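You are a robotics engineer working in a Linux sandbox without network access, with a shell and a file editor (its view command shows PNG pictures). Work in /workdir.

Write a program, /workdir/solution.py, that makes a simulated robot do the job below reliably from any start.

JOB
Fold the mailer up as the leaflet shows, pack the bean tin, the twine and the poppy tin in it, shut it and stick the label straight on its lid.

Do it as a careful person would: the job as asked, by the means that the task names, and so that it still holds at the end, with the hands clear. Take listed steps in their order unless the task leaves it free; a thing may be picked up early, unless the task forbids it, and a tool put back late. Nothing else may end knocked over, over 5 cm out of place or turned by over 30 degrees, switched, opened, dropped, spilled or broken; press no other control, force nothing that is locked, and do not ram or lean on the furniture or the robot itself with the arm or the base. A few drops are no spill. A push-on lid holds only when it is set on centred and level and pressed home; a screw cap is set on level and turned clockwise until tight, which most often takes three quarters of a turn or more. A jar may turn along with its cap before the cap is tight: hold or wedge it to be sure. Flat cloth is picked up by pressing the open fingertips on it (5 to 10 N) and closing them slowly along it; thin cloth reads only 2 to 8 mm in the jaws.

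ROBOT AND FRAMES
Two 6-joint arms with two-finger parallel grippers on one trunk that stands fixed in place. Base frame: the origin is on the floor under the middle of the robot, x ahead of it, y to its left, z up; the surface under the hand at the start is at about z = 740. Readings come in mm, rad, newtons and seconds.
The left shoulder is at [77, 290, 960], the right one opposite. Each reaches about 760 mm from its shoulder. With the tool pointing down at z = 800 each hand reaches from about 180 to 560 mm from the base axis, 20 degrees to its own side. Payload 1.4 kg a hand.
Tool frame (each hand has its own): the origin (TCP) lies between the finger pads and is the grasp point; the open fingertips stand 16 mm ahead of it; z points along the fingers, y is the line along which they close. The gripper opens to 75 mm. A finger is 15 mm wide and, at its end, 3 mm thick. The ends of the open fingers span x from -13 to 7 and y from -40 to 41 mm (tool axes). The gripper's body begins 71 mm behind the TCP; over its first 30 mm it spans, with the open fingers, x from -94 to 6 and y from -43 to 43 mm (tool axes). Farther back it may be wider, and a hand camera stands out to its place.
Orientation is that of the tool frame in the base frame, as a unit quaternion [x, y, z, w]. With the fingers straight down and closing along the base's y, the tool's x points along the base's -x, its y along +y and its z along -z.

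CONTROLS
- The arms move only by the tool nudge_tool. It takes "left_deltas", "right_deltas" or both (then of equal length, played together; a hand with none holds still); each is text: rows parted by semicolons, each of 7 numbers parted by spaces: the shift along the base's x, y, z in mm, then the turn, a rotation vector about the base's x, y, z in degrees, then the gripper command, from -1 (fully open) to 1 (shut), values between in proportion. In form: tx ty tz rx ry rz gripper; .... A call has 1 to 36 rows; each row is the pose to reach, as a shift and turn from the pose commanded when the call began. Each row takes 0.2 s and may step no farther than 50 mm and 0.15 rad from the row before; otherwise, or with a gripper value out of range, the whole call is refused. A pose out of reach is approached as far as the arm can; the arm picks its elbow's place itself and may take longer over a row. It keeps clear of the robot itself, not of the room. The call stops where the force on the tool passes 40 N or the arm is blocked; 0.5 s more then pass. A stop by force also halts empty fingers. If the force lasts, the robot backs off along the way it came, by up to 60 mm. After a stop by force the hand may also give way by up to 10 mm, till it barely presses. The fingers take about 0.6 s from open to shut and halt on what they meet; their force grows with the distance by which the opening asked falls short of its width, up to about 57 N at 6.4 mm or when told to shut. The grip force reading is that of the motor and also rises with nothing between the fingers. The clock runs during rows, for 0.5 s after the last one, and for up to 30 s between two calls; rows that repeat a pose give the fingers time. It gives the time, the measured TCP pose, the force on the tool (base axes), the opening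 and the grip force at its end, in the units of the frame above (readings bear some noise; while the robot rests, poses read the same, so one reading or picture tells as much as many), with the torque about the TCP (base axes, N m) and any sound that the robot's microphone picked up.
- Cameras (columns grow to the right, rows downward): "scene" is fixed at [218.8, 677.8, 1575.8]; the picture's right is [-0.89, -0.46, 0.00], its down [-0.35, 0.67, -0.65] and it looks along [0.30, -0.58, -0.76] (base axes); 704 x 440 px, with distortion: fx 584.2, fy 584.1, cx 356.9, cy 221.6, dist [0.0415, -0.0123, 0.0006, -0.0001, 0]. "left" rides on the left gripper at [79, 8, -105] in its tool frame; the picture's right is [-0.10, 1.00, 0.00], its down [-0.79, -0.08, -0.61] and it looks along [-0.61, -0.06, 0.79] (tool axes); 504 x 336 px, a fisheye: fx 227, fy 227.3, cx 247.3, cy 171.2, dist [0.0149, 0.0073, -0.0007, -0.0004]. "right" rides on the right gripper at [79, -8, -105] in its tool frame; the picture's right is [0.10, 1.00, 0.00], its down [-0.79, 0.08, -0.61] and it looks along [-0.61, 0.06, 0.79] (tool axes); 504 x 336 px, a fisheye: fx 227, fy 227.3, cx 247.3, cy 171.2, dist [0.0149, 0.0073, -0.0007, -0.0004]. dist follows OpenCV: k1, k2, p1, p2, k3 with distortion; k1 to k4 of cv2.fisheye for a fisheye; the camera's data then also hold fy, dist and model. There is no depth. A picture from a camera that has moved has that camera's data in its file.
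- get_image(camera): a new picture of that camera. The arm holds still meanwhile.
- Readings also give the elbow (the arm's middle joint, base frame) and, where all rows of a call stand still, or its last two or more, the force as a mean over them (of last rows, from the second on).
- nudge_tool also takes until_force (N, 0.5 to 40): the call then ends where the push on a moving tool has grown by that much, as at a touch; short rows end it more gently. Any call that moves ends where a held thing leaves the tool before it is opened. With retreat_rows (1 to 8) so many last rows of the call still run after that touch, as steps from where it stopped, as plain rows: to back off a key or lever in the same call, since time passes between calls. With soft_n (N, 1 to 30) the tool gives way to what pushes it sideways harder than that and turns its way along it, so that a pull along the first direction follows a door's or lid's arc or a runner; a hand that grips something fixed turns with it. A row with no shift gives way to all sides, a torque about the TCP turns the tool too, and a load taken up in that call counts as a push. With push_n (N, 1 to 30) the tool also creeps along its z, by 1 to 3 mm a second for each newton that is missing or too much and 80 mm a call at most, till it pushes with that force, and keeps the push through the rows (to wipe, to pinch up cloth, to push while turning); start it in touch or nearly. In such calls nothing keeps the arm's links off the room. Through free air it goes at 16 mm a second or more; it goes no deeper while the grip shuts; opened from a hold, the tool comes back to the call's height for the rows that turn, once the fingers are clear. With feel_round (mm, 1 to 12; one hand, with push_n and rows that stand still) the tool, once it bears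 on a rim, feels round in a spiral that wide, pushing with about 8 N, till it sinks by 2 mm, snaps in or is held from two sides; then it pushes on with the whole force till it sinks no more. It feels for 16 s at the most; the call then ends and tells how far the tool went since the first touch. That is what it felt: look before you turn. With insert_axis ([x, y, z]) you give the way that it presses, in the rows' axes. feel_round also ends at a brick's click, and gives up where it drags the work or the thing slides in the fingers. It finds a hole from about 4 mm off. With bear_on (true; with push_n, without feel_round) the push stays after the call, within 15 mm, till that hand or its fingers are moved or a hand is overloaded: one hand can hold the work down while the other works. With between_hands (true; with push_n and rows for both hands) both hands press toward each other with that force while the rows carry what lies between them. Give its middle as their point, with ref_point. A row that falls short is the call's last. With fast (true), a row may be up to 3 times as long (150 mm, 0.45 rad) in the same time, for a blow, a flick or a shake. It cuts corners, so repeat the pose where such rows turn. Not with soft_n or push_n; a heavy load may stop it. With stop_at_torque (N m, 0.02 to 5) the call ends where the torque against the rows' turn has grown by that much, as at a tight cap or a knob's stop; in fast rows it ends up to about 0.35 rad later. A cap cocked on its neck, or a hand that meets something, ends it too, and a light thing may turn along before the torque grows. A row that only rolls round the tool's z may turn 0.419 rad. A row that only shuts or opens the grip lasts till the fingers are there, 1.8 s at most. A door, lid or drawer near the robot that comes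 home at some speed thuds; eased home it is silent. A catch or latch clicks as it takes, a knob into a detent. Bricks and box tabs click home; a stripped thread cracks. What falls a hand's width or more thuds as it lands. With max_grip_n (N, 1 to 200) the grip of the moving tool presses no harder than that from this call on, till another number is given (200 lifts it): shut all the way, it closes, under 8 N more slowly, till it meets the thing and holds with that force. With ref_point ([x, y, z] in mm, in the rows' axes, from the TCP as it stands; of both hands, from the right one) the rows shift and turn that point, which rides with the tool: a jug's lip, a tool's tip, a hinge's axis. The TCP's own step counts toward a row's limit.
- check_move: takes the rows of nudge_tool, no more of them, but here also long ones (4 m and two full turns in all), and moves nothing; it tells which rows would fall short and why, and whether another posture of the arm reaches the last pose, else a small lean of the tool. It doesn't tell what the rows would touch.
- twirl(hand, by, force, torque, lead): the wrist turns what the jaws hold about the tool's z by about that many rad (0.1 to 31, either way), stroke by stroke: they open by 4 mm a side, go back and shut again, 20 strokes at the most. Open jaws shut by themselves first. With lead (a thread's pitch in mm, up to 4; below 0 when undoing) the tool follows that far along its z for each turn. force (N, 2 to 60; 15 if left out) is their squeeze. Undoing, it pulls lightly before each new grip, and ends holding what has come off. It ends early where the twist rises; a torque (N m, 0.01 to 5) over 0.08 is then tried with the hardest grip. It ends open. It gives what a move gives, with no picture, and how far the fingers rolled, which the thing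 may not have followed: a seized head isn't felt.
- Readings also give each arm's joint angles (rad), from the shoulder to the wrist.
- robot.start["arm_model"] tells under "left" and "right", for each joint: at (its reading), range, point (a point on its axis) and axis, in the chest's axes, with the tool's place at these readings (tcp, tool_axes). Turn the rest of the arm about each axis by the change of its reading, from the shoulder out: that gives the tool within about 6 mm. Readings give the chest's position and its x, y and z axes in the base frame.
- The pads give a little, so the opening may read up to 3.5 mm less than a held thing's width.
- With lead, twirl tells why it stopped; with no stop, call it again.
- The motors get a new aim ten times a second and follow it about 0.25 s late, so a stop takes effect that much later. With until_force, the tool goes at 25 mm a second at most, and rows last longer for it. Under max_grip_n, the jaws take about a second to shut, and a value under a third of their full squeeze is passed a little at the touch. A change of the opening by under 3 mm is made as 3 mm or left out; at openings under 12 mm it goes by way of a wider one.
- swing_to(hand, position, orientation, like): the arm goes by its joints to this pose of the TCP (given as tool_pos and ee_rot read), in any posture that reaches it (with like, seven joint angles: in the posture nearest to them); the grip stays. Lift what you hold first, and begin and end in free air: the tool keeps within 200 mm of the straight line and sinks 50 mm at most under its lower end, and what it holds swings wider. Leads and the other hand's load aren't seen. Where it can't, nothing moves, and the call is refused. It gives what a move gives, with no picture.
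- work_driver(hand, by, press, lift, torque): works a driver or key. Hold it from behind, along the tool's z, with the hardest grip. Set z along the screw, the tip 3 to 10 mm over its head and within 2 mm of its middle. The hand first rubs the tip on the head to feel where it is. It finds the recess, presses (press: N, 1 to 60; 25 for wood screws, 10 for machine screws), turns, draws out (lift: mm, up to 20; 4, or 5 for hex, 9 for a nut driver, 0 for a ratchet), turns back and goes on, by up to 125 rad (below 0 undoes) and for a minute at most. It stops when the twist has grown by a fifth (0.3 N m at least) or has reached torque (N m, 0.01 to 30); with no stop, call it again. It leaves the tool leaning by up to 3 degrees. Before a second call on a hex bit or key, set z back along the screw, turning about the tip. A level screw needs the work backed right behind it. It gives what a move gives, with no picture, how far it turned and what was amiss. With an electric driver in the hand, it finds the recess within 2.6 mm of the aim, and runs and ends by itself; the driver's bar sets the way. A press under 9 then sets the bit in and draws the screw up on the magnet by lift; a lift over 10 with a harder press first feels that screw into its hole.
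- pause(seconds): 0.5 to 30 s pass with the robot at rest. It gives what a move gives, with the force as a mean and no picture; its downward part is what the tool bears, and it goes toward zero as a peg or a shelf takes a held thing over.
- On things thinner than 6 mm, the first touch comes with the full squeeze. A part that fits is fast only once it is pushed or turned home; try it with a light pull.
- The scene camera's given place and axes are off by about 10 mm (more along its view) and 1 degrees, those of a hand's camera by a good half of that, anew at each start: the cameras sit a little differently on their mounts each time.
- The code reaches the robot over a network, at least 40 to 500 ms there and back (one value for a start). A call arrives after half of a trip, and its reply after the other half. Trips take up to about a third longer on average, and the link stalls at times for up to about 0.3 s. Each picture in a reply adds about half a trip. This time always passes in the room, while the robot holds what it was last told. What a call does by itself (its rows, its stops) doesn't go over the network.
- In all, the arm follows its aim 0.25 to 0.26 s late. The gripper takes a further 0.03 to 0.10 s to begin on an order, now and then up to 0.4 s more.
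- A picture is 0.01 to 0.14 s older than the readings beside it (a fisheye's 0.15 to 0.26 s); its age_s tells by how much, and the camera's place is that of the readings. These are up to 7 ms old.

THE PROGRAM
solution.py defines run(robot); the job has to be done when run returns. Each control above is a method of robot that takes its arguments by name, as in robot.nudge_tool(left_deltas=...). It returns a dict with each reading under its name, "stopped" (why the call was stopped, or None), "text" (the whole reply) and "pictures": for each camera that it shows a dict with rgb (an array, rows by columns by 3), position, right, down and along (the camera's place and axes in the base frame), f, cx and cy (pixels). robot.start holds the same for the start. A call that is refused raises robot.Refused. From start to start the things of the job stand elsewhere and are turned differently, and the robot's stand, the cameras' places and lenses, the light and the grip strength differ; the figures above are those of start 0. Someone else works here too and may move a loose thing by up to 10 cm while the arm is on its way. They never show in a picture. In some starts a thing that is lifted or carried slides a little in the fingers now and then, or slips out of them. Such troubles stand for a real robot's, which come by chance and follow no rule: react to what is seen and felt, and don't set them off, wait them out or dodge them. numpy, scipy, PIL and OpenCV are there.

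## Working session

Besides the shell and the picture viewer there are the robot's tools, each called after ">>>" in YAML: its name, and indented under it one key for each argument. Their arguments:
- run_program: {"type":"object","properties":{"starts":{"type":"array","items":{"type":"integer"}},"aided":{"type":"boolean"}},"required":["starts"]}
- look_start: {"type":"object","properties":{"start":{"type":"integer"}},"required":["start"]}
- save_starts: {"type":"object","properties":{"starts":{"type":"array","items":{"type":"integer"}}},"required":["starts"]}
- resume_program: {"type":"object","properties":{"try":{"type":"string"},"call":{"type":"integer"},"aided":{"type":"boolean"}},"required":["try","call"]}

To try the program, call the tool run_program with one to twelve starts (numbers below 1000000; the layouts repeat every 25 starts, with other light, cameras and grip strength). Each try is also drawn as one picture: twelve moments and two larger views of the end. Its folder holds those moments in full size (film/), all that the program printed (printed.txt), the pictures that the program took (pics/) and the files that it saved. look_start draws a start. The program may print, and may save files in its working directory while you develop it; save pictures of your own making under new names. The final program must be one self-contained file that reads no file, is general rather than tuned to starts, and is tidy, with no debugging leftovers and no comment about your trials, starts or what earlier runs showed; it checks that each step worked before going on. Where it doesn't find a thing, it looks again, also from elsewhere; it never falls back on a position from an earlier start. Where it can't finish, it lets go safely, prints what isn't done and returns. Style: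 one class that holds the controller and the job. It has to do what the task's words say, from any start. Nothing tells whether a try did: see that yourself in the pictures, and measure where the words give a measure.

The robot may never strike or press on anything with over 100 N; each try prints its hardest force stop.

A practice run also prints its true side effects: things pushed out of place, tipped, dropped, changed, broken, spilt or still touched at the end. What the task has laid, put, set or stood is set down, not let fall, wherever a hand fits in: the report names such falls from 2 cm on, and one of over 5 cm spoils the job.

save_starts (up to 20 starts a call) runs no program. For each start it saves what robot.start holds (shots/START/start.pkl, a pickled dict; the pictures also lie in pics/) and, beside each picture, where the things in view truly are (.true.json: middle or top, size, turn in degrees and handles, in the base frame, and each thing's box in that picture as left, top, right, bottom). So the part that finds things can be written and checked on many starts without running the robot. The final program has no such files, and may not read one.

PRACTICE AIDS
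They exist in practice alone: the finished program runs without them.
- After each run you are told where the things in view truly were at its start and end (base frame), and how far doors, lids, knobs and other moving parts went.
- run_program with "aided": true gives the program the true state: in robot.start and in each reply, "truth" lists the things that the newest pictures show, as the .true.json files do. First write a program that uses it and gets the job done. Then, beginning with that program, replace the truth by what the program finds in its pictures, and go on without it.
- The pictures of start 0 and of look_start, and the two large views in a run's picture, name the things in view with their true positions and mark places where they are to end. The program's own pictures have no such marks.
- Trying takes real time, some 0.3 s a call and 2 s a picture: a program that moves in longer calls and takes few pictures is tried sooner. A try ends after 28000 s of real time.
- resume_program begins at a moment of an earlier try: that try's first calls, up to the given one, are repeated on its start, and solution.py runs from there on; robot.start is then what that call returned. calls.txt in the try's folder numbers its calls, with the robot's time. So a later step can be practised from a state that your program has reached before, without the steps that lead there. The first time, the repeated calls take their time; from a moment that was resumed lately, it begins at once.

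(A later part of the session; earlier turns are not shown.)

```bash
cd /workdir; cat src/p3_control.py src/p3a_tables.py
```

```text
# ---------------------------------------------------------------- the controller and the job

def step(at=None, lean=None, **more):
    """A waypoint in the mailer's frame, with y outward on the moving hand's side; see MailerJob.waypoint."""
    return dict(at=at, lean=lean, **more)


def wait(rows):
    return step(rows=rows)


# Stances (fingertips, lean) from which a hand's camera sees the mailer.
LOW_VIEW = (-15, 175, 170), (8, 8, -75)
HIGH_VIEW = (-30, 205, 235), (8, 28, -75)
FRONT_VIEW = (-70, 150, 235), (15, 15, -40)
# Places of the fingertips that leave the scene camera's view free.
ASIDE = {'left': np.array([235, 50, 985.]), 'right': np.array([240, -500, 985.])}
UNKNOWNS = {'left': np.arange(42), 'right': np.arange(42, 84), 'scene': np.arange(84, 90)}


class MailerJob:
    def __init__(self, robot):
        self.robot = robot
        self.reading = robot.start
        self.random = np.random.default_rng(1)
        self.casts = {}
        self.clicks = 0
        self.sights = []
        self.guess = np.zeros(90)
        self.guess_size = np.r_[ERROR_SIZES, ERROR_SIZES, [15] * 3, [0.025] * 3]
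        self.calibration = self.guess.copy()
        self.state = flat_state(0, 0, 0)
        self.things = {}
        self.arms = {}
        for hand in HANDS:
            self.arms[hand] = Record(lag=FRICTION_LAG, bias=FRICTION_BIAS, trails=[], lean=(0, 0, 0), gap=FULL_GAP,
                                     astray=True, extra=np.zeros(3))
            self.take_over(hand)

    # ------------------------------------------------------------ readings

    def read_pose(self, hand):
        return (np.array(self.reading[hand + '_tool_pos'], float),
                Rotation.from_quat(self.reading[hand + '_ee_rot']).as_matrix())

    def read_joints(self, hand):
        """The joint angles, and for each the way it last moved (it trails its command)."""
        joints = inverse(hand, *self.read_pose(hand))[0]
        return joints, np.tanh((inverse(hand, *self.arms[hand].sent)[0] - joints) / 0.008)

    def errors(self, hand):
        return self.calibration[UNKNOWNS[hand]]

    def pose(self, hand):
        """Where the fingertips are, and the tool's axes."""
        return true_pose(hand, self.errors(hand), *self.read_joints(hand))

    def opening(self, hand):
        return self.reading[hand + '_opening']

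    def take_over(self, hand):
        """Go on from where the arm stands."""
        arm = self.arms[hand]
        arm.sent = self.read_pose(hand)
        arm.joints, arm.motion, arm.load = self.read_joints(hand)[0], np.zeros(6), np.zeros(6)
        arm.goal = self.pose(hand)

    def anchor(self, hand, turned=False):
        """Make the place where the fingertips have come to rest their goal."""
        arm = self.arms[hand]
        tip, turn = self.pose(hand)
        arm.goal = tip, turn if turned else arm.goal[1]
        arm.joints = self.solve(hand, *arm.goal, arm.motion)

    # ------------------------------------------------------------ moving

    def solve(self, hand, tip, turn, motion):
        """Joint readings at which the fingertips really have this pose."""
        aim, aim_turn = tip - turn @ TIP, turn
        for _ in range(3):
            got, got_turn = true_pose(hand, self.errors(hand), inverse(hand, aim, aim_turn)[0], motion)
            aim, aim_turn = aim + (tip - turn @ TIP) - (got - got_turn @ TIP), turn @ got_turn.T @ aim_turn
        tip = aim + aim_turn @ TIP
        turn = within_reach(hand, tip, aim_turn)
        joints, margin = inverse(hand, tip - turn @ TIP, turn)
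        if margin < -0.3:
            raise RuntimeError(f'the {hand} hand cannot reach {np.round(tip)}')
        return joints

    def play(self, hand, plan, **options):
        """Run through (joints, gap, load), commanding ahead by the joints' friction and by their give under the load."""
        arm, rows = self.arms[hand], []
        for joints, gap, load in plan:
            arm.motion = np.clip(arm.motion + (joints - arm.joints) / 0.002, -1, 1)
            arm.joints, arm.gap, arm.load = joints, gap, load
            ahead = joints + arm.bias + arm.motion * arm.lag + tip_jacobian(hand, joints) @ load / STIFFNESS
            pose = clear_of_trunk(*forward(hand, np.clip(ahead, JOINT_LOW + 0.01, JOINT_HIGH - 0.01)))
            rows.append((*pose, 1 - 2 * gap / FULL_GAP))
        for _ in range(12):
            rows = short_rows(arm.sent, rows)
            batch, rows = rows[:36], rows[36:]
            deltas = ';'.join(' '.join(f'{value:.2f}' for value in (
                *(place - arm.sent[0]), *np.degrees(rotvec(turn @ arm.sent[1].T)), grip)) for place, turn, grip in batch)
            self.reading = self.robot.nudge_tool(**{hand + '_deltas': deltas}, **options)
            self.clicks += self.reading['text'].count('click')
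            arm.sent = batch[-1][:2]
            slipped = re.search(r'row (\d+).*left the tool', self.reading['text'])
            if slipped:
                arm.sent, rows = self.read_pose(hand), batch[int(slipped[1]) - 1:] + rows
            elif self.reading['stopped'] or 'out of reach' in self.reading['text']:
                arm.astray = not self.reading['stopped']
                break
            if not rows:
                return True
        self.take_over(hand)
        return False

    def glide(self, hand, *waypoints, **options):
        """Straight lines through waypoints in the room.

        Each may give: tip, turn, gap, load (force and torque to press with), pace (mm a row) and least rows.
        """
        arm, plan = self.arms[hand], []
        pose, gap, load, joints, motion = arm.goal, arm.gap, arm.load, arm.joints, arm.motion
        for point in waypoints:
            goal = np.array(point.get('tip', pose[0]), float), point.get('turn', pose[1])
            gap, new_load = point.get('gap', gap), np.r_[point.get('load', load), 0, 0, 0][:6]
            count = max(int(strides(pose, goal, point.get('pace', 10), 0.1)) + 1, point.get('rows', 1))
            for k, part in enumerate(between(pose, goal, count), 1):
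                before, joints = joints, self.solve(hand, *part, motion)
                motion = np.clip(motion + (joints - before) / 0.002, -1, 1)
                plan.append((joints, gap, load + (new_load - load) * k / count))
            pose, load = goal, new_load
        arm.goal = pose
        return self.play(hand, plan, **options)

    def sweep(self, hand, joints, gap=None):
        """Through free air, evenly in all joints."""
        arm = self.arms[hand]
        poses = [forward(hand, part) for part in np.linspace(arm.joints, joints, 11)]
        count = int(10 * max(strides(a, b, 40, 0.12) for a, b in zip(poses, poses[1:]))) + 1
        arm.goal = true_pose(hand, self.errors(hand), joints, np.zeros(6))
        return self.play(hand, [(part, arm.gap if gap is None else gap, np.zeros(6))
                                for part in [*np.linspace(arm.joints, joints, count + 1)[1:], joints]])

    def swing(self, hand, place, turn):
        """Let the robot itself plan the way; this also makes its commanded pose known."""
        like = np.insert(inverse(hand, place, turn)[0], 2, 0)
        self.reading = self.robot.swing_to(hand=hand, position=place.tolist(), like=like.tolist(),
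                                           orientation=Rotation.from_matrix(turn).as_quat().tolist())
        self.take_over(hand)
        if not self.reading['stopped']:
            self.arms[hand].sent = place, turn
        self.arms[hand].astray = False

    def travel(self, hand, tip, turn, gap=None):
        if self.arms[hand].astray:
            place, turn = self.read_pose(hand)
            self.swing(hand, place + (25 if place[2] < 940 else -25) * UP, turn)
        return self.sweep(hand, self.solve(hand, np.asarray(tip, float), turn, np.zeros(6)), gap)

    def slide(self, hand, end, turn, press):
        """Draw what the fingertips are on along the table, pushing harder for as long as they lag."""
        way, push = unit(end - self.arms[hand].goal[0]), 0.35 * press
        self.glide(hand, dict(load=-press * UP, rows=3))
        for _ in range(4):
            self.glide(hand, dict(load=push * way - press * UP), dict(tip=end, turn=turn, pace=12), {})
            lag = (end - self.pose(hand)[0]) @ way
            if lag < 6:
                break
            push += min(2, 0.07 * lag)
        self.anchor(hand)

    def park(self, hand):
        self.travel(hand, [270, 430 * SIDE[hand], 985], leaning((0, 0, 0)))

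    def go_aside(self, hand):
        self.travel(hand, ASIDE[hand], yawed(heading(ASIDE[hand] - shoulder(hand))) @ leaning((0, 0, 0)))

    # ------------------------------------------------------------ moving about the mailer

    def site(self, hand):
        """Origin and axes of the mailer's frame; for the right hand it is mirrored."""
        return np.r_[self.state[:2], TABLE + CARD / 2], yawed(self.state[5]) * [1, SIDE[hand], 1]

    def waypoint(self, hand, at=None, lean=None, push=None, twist=NO_PUSH, finger=0, **more):
        """A step as a waypoint in the room.

        `at` is where the middle of the fingertips is to be, or with `finger`, the point
        that far along the closing line; `push` and `twist` are what the hand presses with.
        """
        arm, side = self.arms[hand], SIDE[hand]
        origin, axes = self.site(hand)
        if lean is not None:
            arm.lean = lean
        more['turn'] = axes @ leaning(arm.lean) * [1, side, 1]
        if at is not None:
            more['tip'] = origin + axes @ at - more['turn'][:, 1] * side * finger
        if push is not None:
            more['load'] = np.r_[axes @ push, side * axes @ twist]
        return more

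    def move(self, hand, *steps, **options):
        return self.glide(hand, *(self.waypoint(hand, **one) for one in steps), **options)

    def fly(self, hand, at, lean, gap=None, finger=0):
        point = self.waypoint(hand, at, lean, finger=finger)
        return self.travel(hand, point['tip'], point['turn'], gap)

    def insist(self, hand, one):
        """A step with the extra push (4 N at most) that the lag in the steps before has asked for."""
        arm = self.arms[hand]
        point = self.waypoint(hand, **one)
        point['load'] = point['load'] + np.r_[arm.extra, 0, 0, 0]
        self.glide(hand, point, {})
        slopes = tip_jacobian(hand, arm.joints)[:, :3]
        give = 1000 * slopes.T @ (slopes / STIFFNESS[:, None]) + 1.5 * np.eye(3)
        lag = arm.goal[0] - self.pose(hand)[0]
        extra = arm.extra + 0.7 * np.linalg.solve(give, unit(lag) * max(0, np.linalg.norm(lag) - 2))
        arm.extra = unit(extra) * min(4, np.linalg.norm(extra))

    def where(self, hand):
        """The fingertips in the mailer's frame."""
        origin, axes = self.site(hand)
        return axes.T @ (self.pose(hand)[0] - origin)

    def rise(self, hand, height):
        """Stop pressing and go up, drawing back as far as the arm's reach demands."""
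        tip, turn = self.arms[hand].goal
        top, back = np.r_[tip[:2], max(tip[2], TABLE + height)], level(heading(shoulder(hand) - tip))
        top = max((top + back * k for k in range(0, 130, 10)), key=lambda place: min(0, reach_margin(hand, place, turn)))
        self.glide(hand, dict(load=NO_PUSH), dict(tip=top, pace=25))

    def bear_down(self, hand, force):
        """Press down and stay so; friction in the joints may trip the force stop, then press less."""
        for less in (0, 3, 6):
            if self.move(hand, step(push=(0, 0, less - force), rows=3)):
                return

    def hold_down(self, hand, at, lean, force, gap, height):
        self.fly(hand, (*at, height), lean, gap)
        self.move(hand, step((*at, 12), pace=20), step((*at, 3), pace=4))
        self.bear_down(hand, force)

    def pinch_wall(self, hand, at, lean, force, above=None):
        """Take a standing wall from above and press the mailer on the table by it."""
        above = above or at[:2]
        self.fly(hand, (*above, 115), lean, 40)
        self.move(hand, step((*above, at[2] + 4), pace=12), step(at, pace=4), step(gap=0, rows=5), max_grip_n=30)
        self.anchor(hand)
        self.bear_down(hand, force)

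    def hold_front_wall(self, hand, force):
        """Hold the mailer by its front wall, and that wall upright."""
        top = on_panel('front', [-128, 50, 0], front=self.angle('front'))[:2]
        self.fly(hand, (-70, 190, 170), (0, 15, -80), 40)
        self.pinch_wall(hand, (-WALL_X, 50, 50), (0, 15, -90), force, tuple(top))
        self.expect({'front': 90})

    def let_go(self, hand):
        self.move(hand, step(push=NO_PUSH, rows=2), step(gap=35, rows=3), max_grip_n=200)
        self.rise(hand, 125)
        self.fly(hand, *HIGH_VIEW)

    def until(self, what, done, act, tries=3):
        """Act till `done` holds."""
        for attempt in range(tries):
            if done():
                return
            act(attempt)
        if not done():
            raise RuntimeError(what)

# ---------------------------------------------------------------- paths of the fingertips

# What the right hand passes low over, beside the blank.
HAND_ROOM = [(-140, 0), (-140, -185), (-65, -185), (-65, -292), (65, -292), (65, -200), (420, -175), (420, 0)]
# Back wall: (angle, distance behind the card, lean), then (angle, radius, distance, lean, push, drag to the crease).
BACK_SWEEP = ((20, 27, (30, 65, 0)), (40, 25, (25, 68, 10)), (60, 20, (15, 68, 15)), (80, 16, (10, 62, 10)),
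              (100, 13, (8, 50, 0)), (120, 7, (0, 35, 0)))
BACK_PRESS = ((130, 170, 7, (-5, 25, 0), 1, 1), (135, 120, 6, (-6, 22, 0), 1.4, 1.4), (136, 80, 6, (-6, 22, 0), 2.2, 2.2),
              (138, 58, 5, (-6, 22, 0), 3, 2), (152, 58, 4, (-3, 18, 0), 5), (165, 58, 3, (0, 12, 0), 7),
              (172, 58, 2, (0, 12, 0), 10))
BACK_RELEASE = ((165, 58, 3, (0, 12, 0), 2), (138, 70, 8, (-6, 22, 0), 0), (120, 130, 10, (-8, 35, 0), 0),
                (100, 200, 16, (5, 50, 0), 0), (80, 230, 25, (10, 55, 0), 0))
# Ears: (angle, distance behind the card, lean).
EAR_SWEEP = {'front': ((0, 6, (20, 15, -90)), (30, 9, (20, 30, -90)), (60, 11, (12, 40, -85)), (90, 10, (8, 42, -80)),
                       (120, 9, (6, 42, -80)), (145, 8, (5, 38, -80)), (160, 8, (5, 30, -80))),
             'back': ((0, 10, (0, 45, 10)), (30, 8, (0, 47, 25)), (60, 7, (10, 45, 35)), (90, 6, (20, 45, 40)),
                      (120, 4, (25, 48, 40)), (145, 5, (30, 45, 40)), (160, 5, (35, 42, 40)))}
# Side walls: (outer, top and inner crease, radius on the inner wall, lean, gap, push, drag).
ROLL_X = -12
ROLL_PATH = ((65, 5, 28, 15, 55, 30, 0.5, 0), (88, 8, 30, 15, 55, 60, 1, 0), (90, 20, 32, 15, 55, 70, 4),
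             (90, 40, 34, 15, 55, 70, 5), (90, 60, 36, 17, 55, 70, 5), (90, 78, 40, 23, 48, 65, 4),
             (90, 84, 55, 31, 32, 48, 3), (90, 88, 70, 39, 14, 33, 2), (90, 88, 82, 45, 3, 22, 1))

# Goods: the hand's pitch and axes, the gap that frees the thing, and the way down into the mailer.
PACKING = {'bean tin': (16, pitched(20) @ yawed(-90) @ leaning((16, 0, 0)), 55, ((12, 30, 59), (23, 30, 26), (27, 30, 14))),
           'twine': (12, leaning((12, 0, 0)), 64, ((-12, 25, 45), (-34, 25, 30), (-33, 25, 4), (-16, 25, 4))),
           'poppy tin': (12, leaning((12, 0, 0)), 57, ((-13, -40, 48), (-2, -40, 15), (2, -40, 3)))}
# Wings: (angle, radius, gap, push, distance behind the card).
WING_SWEEP = ((0, 50, 75, 1.5, 6), (25, 50, 75, 1.5, 6), (50, 50, 75, 1.5, 5), (75, 50, 75, 1.5, 3),
              (100, 48, 75, 1.5, 3), (120, 46, 70, 1.5, 3), (140, 44, 50, 1, 2))
# Lid between the fingers: (lid, tuck flap, radius on the flap, gap, tool pitch, push on the flap, push on the lid).
LID_SWING = ((36, 112, 43, 44, 20, 2, 1.6), (45, 113, 42, 44, 25, 2.2, 2), (53, 114, 42, 44, 29, 2.3, 2.2),
             (60, 114, 41, 44, 33, 2.3, 2.2), (66, 112, 39, 44, 36, 2.2, 2.2))
# Lid under the back finger: (lid, radius, gap, tool pitch, push).
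LID_PRESS = ((70, 84, 60, 20, 2.2), (73, 86, 75, 8, 2.2), (80, 88, 75, 5, 2.2), (88, 90, 75, 3, 3),
             (90, 90, 75, 3, 6), (90, 90, 75, 3, 12))
# Label: the corner's way up and toward the label's middle.
PEEL = ((10, 1), (20, 4), (32, 9), (45, 15), (60, 22), (80, 30), (110, 40))
CORNER = np.array([14 - LABEL_LENGTH / 2, LABEL_WIDTH / 2 - 11, 0])
```

```bash
cd /workdir; cat src/p6_fold.py
```

```text
    # ------------------------------------------------------------ making room

    def prepare(self):
        """Calibrate, find everything, clear the goods away and bring the blank before the robot."""
        self.survey_table(self.calibrate({'right': 12}))
        for name in (*GOODS, 'label'):
            self.find(name)
        self.feeder_side = self.footprint('label')[:, 1].min()
        self.work_x = min(392, self.table.near + 112) if self.table.near > 235 else min(375, self.table.far - 328)
        self.work_y = np.clip(self.feeder_side - 285, -60, 0)
        swept = [np.add(HAND_ROOM, [x, self.work_y]) for x in (self.work_x, 400)]
        for state in np.linspace(self.state, flat_state(self.work_x, self.work_y, 0), 12):
            swept += panel_outlines(state)
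        self.park('left')
        self.clear_away(swept)
        self.rise('right', 150)
        self.look('right', LOW_VIEW)
        self.bring(self.work_x, self.work_y, LOW_VIEW)
        self.calibrate({'right': 12, 'left': 22})
        self.fly('left', *HIGH_VIEW)

    def plan_drag(self, x, y):
        """Where a fingertip on the card has to start and end; friction under the card decides how it turns."""
        origin, axes = self.site('left')
        flat = self.angle('back') < 8
        centre, spin = np.array([62 if self.angle('back') < 45 else 20, 0, 0]), -wrapped(self.angle('yaw'))
        wanted = np.r_[([x, y, 0] + centre - origin - axes @ centre)[:2], 250 * np.radians(spin)]
        spots = [(along, across, 3) for along in (-40, 0, 40) for across in range(-220, 151, 30) if abs(across) < 165 or self.angle('right inner') < 8]
        spots = spots + [(along, across, 3) for along in (100, 170) for across in (-60, 0)] if flat else [spot for spot in spots if spot[0] < -20]
        plans = []
        for spot in spots:
            lever = np.cross(UP, yawed(spin / 2) @ axes @ (spot - centre))[:2]
            rate = lever / (lever @ lever + 180 ** 2)
            response = np.vstack([np.eye(2) - np.outer(lever, rate), 250 * rate])
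            slide = np.linalg.lstsq(response, wanted, rcond=None)[0]
            start = origin + axes @ spot
            end = start + np.r_[slide + 6 * unit(slide), 0]
            pitch, turn = reaching('right', [start + 60 * UP, end + 60 * UP])
            state, turned = self.state.copy(), np.degrees(rate @ slide)
            state[:2], state[5] = (end + yawed(turned) @ (origin - start))[:2], state[5] + turned
            jam = max(0, np.vstack(panel_outlines(state))[:, 0].max() - self.table.far) if flat else 0
            if min(start[0], end[0]) > max(280, self.table.near + 25):
                plans.append((np.linalg.norm(response @ slide - wanted) + pitch + 3 * jam, len(plans), start, end, turn, state))
        return min(plans)[2:]

    def bring(self, x, y, stance):
        """Slide the unfolded mailer to a place, square to the robot."""
        def there():
            return abs(self.angle('x') - x) < 9 and abs(self.angle('y') - y) < 16 and abs(wrapped(self.angle('yaw'))) < 3.5

        def drag(_):
            start, end, turn, state = self.plan_drag(x, y)
            spin = state[5] - self.state[5]
            turn = yawed(-spin / 2) @ turn
            self.travel('right', start + 90 * UP, turn, 0)
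            self.glide('right', dict(tip=start + 9 * UP, pace=20), dict(tip=start, pace=4))
            self.slide('right', end, yawed(spin) @ turn, 11)
            self.rise('right', 100)
            self.state = state
            self.look('right', stance)

        self.until('the mailer cannot be brought into place', there, drag, 7)

    def carry(self, hand, x, y, yaw, press):
        """Move the mailer along with the hand that is on it."""
        tip, turn = self.arms[hand].goal
        spin = np.clip(wrapped(yaw - self.angle('yaw')), -40, 40)
        goal = np.r_[x, y, self.angle('z')] + yawed(spin) @ (tip - self.state[:3])
        self.glide(hand, dict(load=(0.35 * unit(goal - tip) - UP) * press, rows=2),
                   dict(tip=goal, turn=yawed(spin) @ turn, pace=12), dict(load=-press * UP, rows=2))
        self.expect(dict(x=x, y=y, yaw=self.angle('yaw') + spin))

    # ------------------------------------------------------------ breaking the creases

    def prise(self, hand, edge, inward, lean, top, length, spare):
        """Turn a flat panel up with one finger outside its free edge and the other pressing on its crease."""
        inward, edge, upright = np.r_[inward, 0.], np.r_[edge, 0.], leaning(lean)
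        axis, half = np.cross(UP, inward), FULL_GAP / 2

        def load(angle, arm, force, moment=0):
            push = -force * unit(UP - 0.3 * about(axis, angle) @ upright[:, 2])
            return dict(push=push, twist=np.cross(about(axis, angle) @ inward * arm / 1000, push) + axis * moment)

        def turned(foot, arm, angle, **more):
            """The hand tilted about a point on its closing line, `arm` inward of its middle."""
            return step(foot - about(axis, angle) @ inward * arm, about(axis, angle) @ upright, **more)

        def tilt():
            closing = self.site(hand)[1].T @ self.pose(hand)[1][:, 1]
            return -np.degrees(np.arcsin(closing[2] * np.sign(closing @ inward)))

        def closing_line(arm):
            return self.where(hand) + about(axis, tilt()) @ inward * arm

        overhangs = self.waypoint(hand, edge)['tip'][0] < self.table.near - 4
        foot, arm = (edge + inward * 70, half) if overhangs else (edge - inward * spare, -half)
        self.fly(hand, turned(foot, arm, -9)['at'] + 70 * UP, about(axis, -9) @ upright, FULL_GAP)
        self.move(hand, turned(foot + 22 * UP, arm, -9), turned(foot + 12 * UP, arm, -9, pace=4))
        foot -= 0.5 * (closing_line(arm) - foot) * [1, 1, 0]
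        self.move(hand, turned(foot - 3 * UP, arm, -9, pace=3))
        if overhangs:
            self.anchor(hand, turned=True)
            self.move(hand, step(**load(0, half, 20), rows=2), step(gap=52, rows=2), max_grip_n=14)
        else:
            foot = closing_line(arm) - UP
            foot += inward * ((edge - foot) @ inward + 14)
            self.move(hand, step(**load(0, arm, 4), rows=2))
            for push, press in ((3, 4), (4.5, 3), (5.5, 1.5), (6.5, 0)):
                if (closing_line(arm) - edge) @ inward < 9:
                    self.move(hand, turned(foot, arm, -9, pace=4, push=push * inward - press * UP, twist=load(0, arm, 4)['twist']))
            foot, slope = closing_line(arm), -4.5
            self.anchor(hand, turned=True)
            self.move(hand, step(**load(0, arm, 10), rows=2), turned(foot, arm, slope, **load(0, -15, 20), rows=5))
            for k in range(6):
                slope += np.clip(0.7 * k - 3.3 - tilt(), 0.3, 1.5)
                self.move(hand, turned(foot + inward * 1.5 * (k + 1), arm, slope, **load(0, min(10 * k, 20), 20), rows=2),
                          step(gap=71.5 - 3.2 * k), max_grip_n=14)
                if self.reading[hand + '_grip_force'] > 9:
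                    break
        start, gap = tilt(), self.opening(hand)
        self.anchor(hand, turned=True)
        arm = max(gap, length) - gap / 2
        foot = closing_line(arm)
        self.move(hand, turned(foot, arm, start, **load(start, 0.8 * arm, 20), gap=max(0, gap - 15)),
                  *(turned(foot, arm, angle, **load(angle, arm, 20 - angle / 11, 0.15), rows=2 if angle == 3 else 1)
                    for angle in (3, *np.linspace(8, top, int(top / 5.5)))), wait(2), max_grip_n=12)
        self.move(hand, step(gap=FULL_GAP), max_grip_n=200)
        self.move(hand, step(push=NO_PUSH, rows=2), turned(foot + 22 * UP, arm, top - 8), turned(foot + 110 * UP, arm, 0, pace=25))

    def break_crease(self, hand, crease, edge, inward, lean, top, length):
        def act(attempt):
            self.prise(hand, edge, inward, lean, top, length, (6.5, 9, 4)[attempt % 3])
            self.look(hand, LOW_VIEW, {crease: (-4, 40), **({'base': (0, 28)} if crease == 'back' else {})})

        self.until(f'the {crease} crease is not broken', lambda: self.angle(crease) > 9, act, 8)

    def break_creases(self):
        """Lift the edges off the table a little, so that a finger can get under them."""
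        self.look('right', LOW_VIEW)
        self.break_crease('right', 'front', (-134.3, 40), (1, 0), (0, 24, -90), 46, 73)
        for hand in ('right', 'left'):
            self.fly(OTHER[hand], *HIGH_VIEW)
            self.break_crease(hand, hand + ' inner', (0, STRIP_END), (0, -1), (14, 0, 0), 50, 70.5)
        self.fly('left', *HIGH_VIEW)
        self.break_crease('right', 'back', (131.4, 123), (-1, 0), (0, -5, -90), 62, 70)

    # ------------------------------------------------------------ front and back walls

    def behind_back_wall(self, angle, radius, off, lean, push=1., slide=0., y=62):
        """The step that puts the fingertips behind the back wall or the lid, this far from the bottom crease."""
        turn, shift = panel('back', back=angle)
        return step(turn @ [WALL_X + radius, y, -off] + shift, lean, push=turn @ [-slide, 0, push], pace=20)

    def reach_behind_lid(self, hand):
        """Bring the fingertips behind the tuck flap; gives the angle at which they stand."""
        if self.angle('back') < 50:
            self.fly(hand, (200, 250, 150), (25, 45, 0), 0)
            self.move(hand, step((262, 135, 62), (30, 62, 0), pace=25), step((270, 110, 42), (30, 65, 0)), step((274, 62, 38)))
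            return 0
        self.fly(hand, (30, 230, 220), (15, 45, 0), 0)
        self.move(hand, self.behind_back_wall(50, 215, 25, (20, 55, 10), 0, y=150),
                  self.behind_back_wall(50, 215, 25, (20, 66, 10), 0))
        return 50

    def fold_back_wall(self, attempt):
        """Card springs back by half, so the wall is pressed nearly flat on the base."""
        hand, behind = 'right', self.behind_back_wall
        start = self.reach_behind_lid(hand)
        self.move(hand, *(one for angle, off, lean in BACK_SWEEP if angle > start for one in (behind(angle, 215, off, lean), wait(2))))
        self.move(hand, *(one for values in BACK_PRESS for one in (behind(*values), wait(3))))
        self.move(hand, behind(*BACK_PRESS[-1][:4], BACK_PRESS[-1][4] + 2 * attempt), wait(5 + 5 * attempt))
        self.move(hand, *(behind(*values) for values in BACK_RELEASE), step((120, 170, 260), (15, 45, 0), pace=25))
        self.expect({'back': 86, 'base': 0, 'left back_ear': -20, 'right back_ear': -20})
        self.look(hand, HIGH_VIEW, {'back': (0, 100), 'lid': (-10, 30)})

    def fold_front_wall(self, attempt):
        """Hook the wall with one finger and fold it well past upright."""
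        hand, y, lean = 'right', -35, (0, 15, -80)

        def hooked(angle, share=1.):
            gap = np.interp(angle, [90, 130], [FULL_GAP, 40])
            at = (on_panel('front', [-134.3, y, 0], front=angle) - 18 * UP if angle < 80
                  else on_panel('front', [-116.3, y, -1.5], front=angle))
            push = (panel('front', front=angle)[0][:, 2] * np.interp(angle, [100, 140], [2.2, 3.2 + attempt])
                    + [np.interp(angle, [40, 80], [2, 0]), 0, 0])
            return step(at, (np.interp(angle, [75, 135], [0, 12]), *lean[1:]), gap=gap, finger=-gap / 2, push=share * push)

        start = self.angle('front') if self.angle('front') > 40 else 0
        self.fly(hand, (-60, 150, 200), (0, 15, -40), FULL_GAP)
        if start:
            self.fly(hand, (-135, y, 110), lean, finger=-37.5)
            self.move(hand, step((-135, y, 45), finger=-37.5))
        else:
            self.fly(hand, (-145, y, 70), lean, finger=-37.5)
            self.move(hand, step((-145, y, 15), finger=-37.5), step((-145, y, 5), finger=-37.5, pace=4), wait(2),
                      step((-131, y, 5), finger=-37.5, push=(3, 0, 0), rows=4), wait(2))
        self.move(hand, *(one for angle in (30, 45, 60, 75, 95, 115, 130, 142) if angle > start - 15
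                          for one in (hooked(angle), wait(3))), wait(10))
        self.move(hand, *(hooked(angle, 0) for angle in (125, 105, 85)), step((-108, y, 55), finger=-37.5),
                  step((-108, y, 110), finger=-37.5, pace=20))
        self.fly(hand, (-60, 150, 200), (0, 15, -40))
        self.expect({'front': 72})
        self.look(hand, HIGH_VIEW, {'front': (0, 100)})

    def hold_by_strip(self, hand, y, force):
        """Hold the mailer down by the strip on this hand's side."""
        self.fly(hand, (-30, 215, 150), (10, 15, 0), 52)
        self.hold_down(hand, (-6, y), (np.interp(y, [146, 198], [15, 8]), np.interp(y, [146, 198], [20, 12]), 0), force, 52, 100)
        self.expect({'base': 0, hand + ' inner': 0 if y > INNER_Y else self.angle(hand + ' inner')})

    def release_strip(self, hand):
        self.rise(hand, 100)
        self.expect({hand + ' inner': max(15, self.angle(hand + ' inner'))})
        self.fly(hand, *HIGH_VIEW)

    def raise_back_wall(self):
        self.hold_by_strip('left', 198, 18)
        self.look('right', HIGH_VIEW, {'back': (0, 40)})
        self.until('the back wall does not stand', lambda: self.angle('back') > 81, self.fold_back_wall)

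    def raise_front_wall(self):
        if not 358 < self.angle('x') < 405:
            self.release_strip('left')
            self.park('left')
            self.bring(max(380, self.work_x), self.work_y, HIGH_VIEW)
            self.hold_by_strip('left', 198, 18)
            self.look('right')
        self.until('the front wall does not stand', lambda: self.angle('front') > 62, self.fold_front_wall)

    # ------------------------------------------------------------ ears

    def fold_ear(self, hand, wall):
        """Sweep an ear round, low down, till it nearly lies on its wall."""
        ear, sign, stand = wall + '_ear', 1 if wall == 'back' else -1, self.angle(wall)
        first = self.angle(f'{hand} {ear}') if self.angle(f'{hand} {ear}') > 10 else min(-8, self.angle(f'{hand} {ear}'))
        path = [(first, *EAR_SWEEP[wall][0][1:]), *(one for one in EAR_SWEEP[wall] if one[0] > first)]

        def against(angle, off, lean, push=1.8):
            turn, shift = panel(ear, **{wall: stand, ear: angle})
            radius = WALL_X + np.interp(angle, [30, 120], [16, 26])
            return step(turn @ [sign * radius, 132, -off] + shift, lean, push=turn[:, 2] * push)

        start = against(min(first, 0), path[0][1] + (20 if wall == 'back' else 12), None)['at']
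        self.fly(hand, (-30, 220, 170), (10, 20, 0), 0)
        self.fly(hand, start + [0, 70, 50], path[0][2])
        self.move(hand, step(start + [0, 45, 5], pace=15), step(start), wait(2))
        self.move(hand, *(one for values in path for one in (against(*values), wait(3))), wait(8))
        out = against(75, 16, None)['at']
        self.move(hand, *(against(*values, 0) for values in EAR_SWEEP[wall][-2:2:-1]), step(out),
                  step(out - 80 * leaning(EAR_SWEEP[wall][3][2])[:, 2], pace=20),
                  step((-30, 200, 170), (10, 20, EAR_SWEEP[wall][3][2][2]), pace=30))
        self.expect({f'{hand} {ear}': 88})
        self.look(hand, HIGH_VIEW, {f'{hand} {ear}': (-30, 110), wall: (55, 100)})

    def fold_ears(self):
        for hand in ('right', 'left'):
            self.release_strip('left')
            self.hold_by_strip(OTHER[hand], 146, 16)
            self.look(hand)
            for wall in ('front', 'back'):
                self.until(f'the {hand} {wall} ear is not in', lambda: self.angle(f'{hand} {wall}_ear') > 70,
                           lambda _: self.fold_ear(hand, wall))

    def square_walls(self, hand='left'):
        """Nudge the back wall upright and hold the front wall so; the side walls only roll over ears that stand square."""
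        def nudge_back(attempt):
            behind = self.behind_back_wall
            self.reach_behind_lid(hand)
            self.move(hand, *(behind(angle, 215, off, lean, 1 + attempt / 2) for angle, off, lean in BACK_SWEEP[2:5]), wait(3))
            self.move(hand, behind(80, 215, 16, (10, 62, 10), 0), behind(65, 215, 20, (15, 65, 15), 0),
                      behind(65, 239, 20, (15, 50, 10), 0, y=150))
            self.look(hand, HIGH_VIEW, {'back': (60, 100), 'lid': (-10, 30)})

        self.until('the back wall leans out', lambda: self.angle('back') > 85, nudge_back)
        self.hold_front_wall(hand, 12)
        self.release_strip(OTHER[hand])

    # ------------------------------------------------------------ side walls

    def raise_strip(self, hand):
        """Hook the strip by its end and swing it up, which sets the side wall's bottom crease."""
        def swung(angle, lean=None, push=0.):
            return step(on_panel('outer', [ROLL_X, 233, 0], outer=angle), lean, pace=10 if push else 20,
                        push=panel('outer', outer=angle)[0][:, 2] * push - [0, bool(push) and angle < 30, 0])

        self.fly(hand, (ROLL_X, 262, 60), (5, 35, 0), 0)
        self.move(hand, step((ROLL_X, 260, 15)), step((ROLL_X, 258, 3), pace=4), step((ROLL_X, 240, 3), push=(0, -2, 0), rows=4))
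        self.move(hand, *(swung(angle, (5 + angle / 9, 35 - angle / 9, 0), 0.8) for angle in (8, 20, 35, 50, 65, 80, 95, 110)), wait(3))
        self.move(hand, *(swung(angle) for angle in (90, 70, 50)), step((ROLL_X, 230, 90), (10, 55, 0), pace=20))
        self.expect({hand + ' outer': 44, hand + ' inner': 19})

    def roll_strip(self, hand):
        """Iron the strip over the ears with the pad of the outer finger, top crease first."""
        def ironing(outer, top, inner, radius, lean, gap, push, drag=0.5, off=2):
            turn, shift = panel('inner', outer=outer, top=top, inner=inner)
            return step(turn @ [ROLL_X, INNER_Y + radius, -off] + shift, (np.interp(lean, [25, 55], [20, 12]), lean, 0),
                        gap=gap, finger=-gap / 2, push=push * (turn[:, 2] + drag * turn[:, 1]))

        self.move(hand, ironing(43, 1, 25, 15, 55, 10, 0, off=25))
        self.move(hand, *(one for values in ROLL_PATH for one in (ironing(*values), wait(3))))

    def seat_strip(self, hand):
        """Squeeze the rolled wall and pull its inner side down till the tabs click into the base."""
        self.clicks = 0
        for _ in range(4):
            self.move(hand, step((ROLL_X, 95.5, 32), (20, 0, 0), gap=0, push=(0, 0, -3), rows=6), max_grip_n=14)
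            for one, grip in ((step((ROLL_X, 95.5, 28), push=(0, 0, -20), rows=8), 14), (wait(6), 200), (wait(4), 25), (wait(4), 12)):
                if self.clicks < 2:
                    self.move(hand, one, max_grip_n=grip)
            self.move(hand, step(push=NO_PUSH, rows=3), step(gap=30, rows=4), max_grip_n=200)
            if self.clicks:
                break
        self.move(hand, step((ROLL_X - 10, 95.5, 120), pace=20))

    def roll_wall(self, hand):
        def act(_):
            self.fly(hand, (-30, 220, 170), (10, 20, 0), 0)
            if self.angle(hand + ' outer') < 30:
                self.raise_strip(hand)
            self.roll_strip(hand)
            self.seat_strip(hand)
            self.expect({hand + ' outer': 90, hand + ' top': 85, hand + ' inner': 95})
            self.look(hand, HIGH_VIEW, {hand + ' outer': (0, 92)})

        self.until(f'the {hand} wall is not rolled', lambda: self.angle(hand + ' outer') > 82, act)

    def roll_right_wall(self):
        self.look('right')
        self.roll_wall('right')
        self.let_go('left')

    def roll_left_wall(self):
        self.look('right')
        self.fly('right', (-30, 200, 170), (10, 20, 0))
        self.pinch_wall('right', (-15, 95.5, 45), (20, 0, 0), 2)
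        self.carry('right', 392, min(self.work_y, self.feeder_side - 360), 0, 2)
        self.bear_down('right', 12)
        self.look('left')
        self.roll_wall('left')
        self.carry('right', 390, -35, 0, 2)
        self.let_go('right')
```

>>> run_program:
  starts: [5,2]
  aided: true

```text
start 5: the program ran to its end; ended at 750 s after 326 calls; force stops 0; side effects: none; picture: runs/074_start5/film.png
truly, at the start (base frame, mm): mailer middle [338.0, 90.0, 741.0], turned -72.0 degrees; bean tin middle [409.0, -267.0, 748.0], turned -84.0 degrees; mailer inside top [342.0, 91.0, 743.0], turned -72.0 degrees; twine middle [505.0, -284.0, 749.0], turned -120.0 degrees; poppy tin middle [306.0, -339.0, 748.0], turned 155.0 degrees; label middle [563.0, 354.0, 815.0], turned -117.0 degrees; mailer right inner wall middle [404.0, -114.0, 741.0], turned to 0.0 degrees (shut 90.0, open 0.0); mailer front wall middle [245.0, 59.0, 741.0], turned to 0.0 degrees (shut 90.0, open 0.0); mailer right wall top middle [392.0, -77.0, 741.0], turned to 0.0 degrees (shut 90.0, open 0.0); mailer left outer wall middle [296.0, 218.0, 741.0], turned to 0.0 degrees (shut 90.0, open 0.0); mailer back wall middle [431.0, 120.0, 741.0], turned to -0.0 degrees (shut 90.0, open 0.0); mailer left front ear middle [208.0, 176.0, 741.0], turned to -0.0 degrees (shut 90.0, open 0.0); mailer right outer wall middle [380.0, -39.0, 741.0], turned to 0.0 degrees (shut 90.0, open 0.0); mailer right front ear middle [284.0, -57.0, 741.0], turned to -0.0 degrees (shut 90.0, open 0.0); mailer left back ear middle [392.0, 236.0, 741.0], turned to 0.0 degrees (shut 90.0, open 0.0); mailer left wall top middle [284.0, 256.0, 741.0], turned to 0.0 degrees (shut 90.0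, open 0.0)
truly, at the end (base frame, mm): mailer middle [538.0, 11.0, 741.0], turned -60.0 degrees; bean tin middle [575.0, -284.0, 748.0], turned 0.0 degrees; mailer inside top [542.0, 13.0, 743.0], turned -60.0 degrees; twine middle [496.0, -358.0, 749.0], turned -119.0 degrees; poppy tin middle [573.0, -356.0, 748.0], turned -180.0 degrees; label middle [563.0, 354.0, 815.0], turned -117.0 degrees; mailer left lid wing middle [548.0, 148.0, 874.0], turned to -0.0 degrees (shut 90.0, open 0.0); mailer left inner wall middle [432.0, 196.0, 748.0], turned to 12.0 degrees (shut 90.0, open 0.0); mailer left front ear middle [405.0, 76.0, 769.0], turned to -0.1 degrees (shut 90.0, open 0.0); mailer left wall top middle [452.0, 163.0, 742.0], turned to -1.4 degrees (shut 90.0, open 0.0); mailer right lid wing middle [662.0, -50.0, 874.0], turned to -0.0 degrees (shut 90.0, open 0.0); mailer left back ear middle [546.0, 154.0, 775.0], turned to -24.9 degrees (shut 90.0, open 0.0); mailer left outer wall middle [471.0, 128.0, 742.0], turned to 0.2 degrees (shut 90.0, open 0.0); mailer tuck flap middle [613.0, 54.0, 966.0], turned to 0.5 degrees (shut 90.0, open 0.0); mailer lid middle [605.0, 49.0, 874.0], turned to 0.9 degrees (shut 90.0, open 0.0); mailer right inner wall middle [643.0, -172.0, 756.0], turned to 21.9 degrees (shut 90.0, open 0.0)
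truly, parts that move: mailer right inner wall turns from 90 (shut) to 0 (open) degrees: 0 at the start, 0 to 51.7 on the way, 21.9 at the end; mailer front wall turns from 90 (shut) to 0 (open) degrees: 0 at the start, 0 to 90.9 on the way, 50.6 at the end; mailer right wall top turns from 90 (shut) to 0 (open) degrees: 0 at the start, -0.7 to 0.8 on the way, -0.1 at the end; mailer left outer wall turns from 90 (shut) to 0 (open) degrees: 0 at the start, -2.5 to 0.6 on the way, 0.2 at the end; mailer back wall turns from 90 (shut) to 0 (open) degrees: -0 at the start, -0 to 153.3 on the way, 83.1 at the end; mailer left front ear turns from 90 (shut) to 0 (open) degrees: -0 at the start, -0.1 to -0 on the way, -0.1 at the end; mailer right outer wall turns from 90 (shut) to 0 (open) degrees: 0 at the start, 0 to 0.3 on the way, 0.3 at the end; mailer right front ear turns from 90 (shut) to 0 (open) degrees: -0 at the start, -0 to 0.3 on the way, 0.3 at the end
Stopped: the right hand cannot reach [ 737.  -95. 1025.]. Not done: the front wall, the ears, squaring the walls, the right wall, the left wall, packing, the wings, shutting the lid, the label.

start 2: the program ran to its end; ended at 629 s after 347 calls; force stops 0; side effects: none; picture: runs/074_start2/film.png
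truly, at the start (base frame, mm): mailer middle [334.0, -46.0, 741.0], turned -71.0 degrees; bean tin middle [267.0, -289.0, 748.0], turned 60.0 degrees; mailer inside top [338.0, -44.0, 743.0], turned -71.0 degrees; twine middle [568.0, -186.0, 749.0], turned 54.0 degrees; poppy tin middle [524.0, -330.0, 748.0], turned 11.0 degrees; label middle [456.0, 367.0, 815.0], turned -88.0 degrees; mailer left outer wall middle [289.0, 82.0, 741.0], turned to 0.0 degrees (shut 90.0, open 0.0); mailer left front ear middle [202.0, 38.0, 741.0], turned to -0.0 degrees (shut 90.0, open 0.0); mailer left wall top middle [276.0, 119.0, 741.0], turned to 0.0 degrees (shut 90.0, open 0.0); mailer left inner wall middle [263.0, 156.0, 741.0], turned to 0.0 degrees (shut 90.0, open 0.0); mailer left back ear middle [384.0, 102.0, 741.0], turned to 0.0 degrees (shut 90.0, open 0.0); mailer front wall middle [242.0, -78.0, 741.0], turned to 0.0 degrees (shut 90.0, open 0.0); mailer back wall middle [427.0, -13.0, 741.0], turned to -0.0 degrees (shut 90.0, open 0.0); mailer right front ear middle [284.0, -193.0, 741.0], turned to -0.0 degrees (shut 90.0, open 0.0); mailer right wall top middle [392.0, -211.0, 741.0], turned to 0.0 degrees (shut 90.0, open 0.0); mailer right inner wall middle [405.0, -248.0, 741.0], turned to 0.0 degrees (shut 90.0, open 0.0)
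truly, at the end (base frame, mm): mailer middle [404.0, 11.0, 742.0], turned -81.0 degrees; bean tin middle [442.0, -346.0, 748.0], turned 1.0 degrees; mailer inside top [408.0, 12.0, 743.0], turned -81.0 degrees; twine middle [526.0, -251.0, 749.0], turned 39.0 degrees; poppy tin middle [524.0, -330.0, 748.0], turned 11.0 degrees; label middle [456.0, 367.0, 815.0], turned -88.0 degrees; mailer left lid wing middle [466.0, 136.0, 873.0], turned to -0.0 degrees (shut 90.0, open 0.0); mailer right lid wing middle [500.0, -90.0, 873.0], turned to -0.0 degrees (shut 90.0, open 0.0); mailer tuck flap middle [496.0, 25.0, 965.0], turned to -1.0 degrees (shut 90.0, open 0.0); mailer lid middle [483.0, 23.0, 873.0], turned to 0.3 degrees (shut 90.0, open 0.0); mailer left front ear middle [311.0, 121.0, 774.0], turned to -0.8 degrees (shut 90.0, open 0.0); mailer right inner wall middle [436.0, -198.0, 755.0], turned to 20.8 degrees (shut 90.0, open 0.0); mailer left back ear middle [463.0, 141.0, 775.0], turned to -24.3 degrees (shut 90.0, open 0.0); mailer right front ear middle [369.0, -91.0, 785.0], turned to 87.9 degrees (shut 90.0, open 0.0); mailer left outer wall middle [384.0, 144.0, 741.0], turned to -0.0 degrees (shut 90.0, open 0.0); mailer left inner wall middle [372.0, 222.0, 750.0], turned to 12.3 degrees (shut 90.0, open 0.0)
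truly, parts that move: mailer left outer wall turns from 90 (shut) to 0 (open) degrees: 0 at the start, -2.6 to 0.4 on the way, -0 at the end; mailer left front ear turns from 90 (shut) to 0 (open) degrees: -0 at the start, -5.3 to -0 on the way, -0.8 at the end; mailer left wall top turns from 90 (shut) to 0 (open) degrees: 0 at the start, -5.3 to 0.7 on the way, 0.6 at the end; mailer left inner wall turns from 90 (shut) to 0 (open) degrees: 0 at the start, 0 to 52.1 on the way, 12.3 at the end; mailer left back ear turns from 90 (shut) to 0 (open) degrees: 0 at the start, -48.6 to 0.1 on the way, -24.3 at the end; mailer front wall turns from 90 (shut) to 0 (open) degrees: 0 at the start, 0 to 138.4 on the way, 66.4 at the end; mailer back wall turns from 90 (shut) to 0 (open) degrees: -0 at the start, -0 to 155 on the way, 81.9 at the end; mailer right front ear turns from 90 (shut) to 0 (open) degrees: -0 at the start, -5.3 to 157.2 on the way, 87.9 at the end
Stopped: the right hand cannot reach [ 612. -156.  808.]. Not done: the ears, squaring the walls, the right wall, the left wall, packing, the wings, shutting the lid, the label.
```

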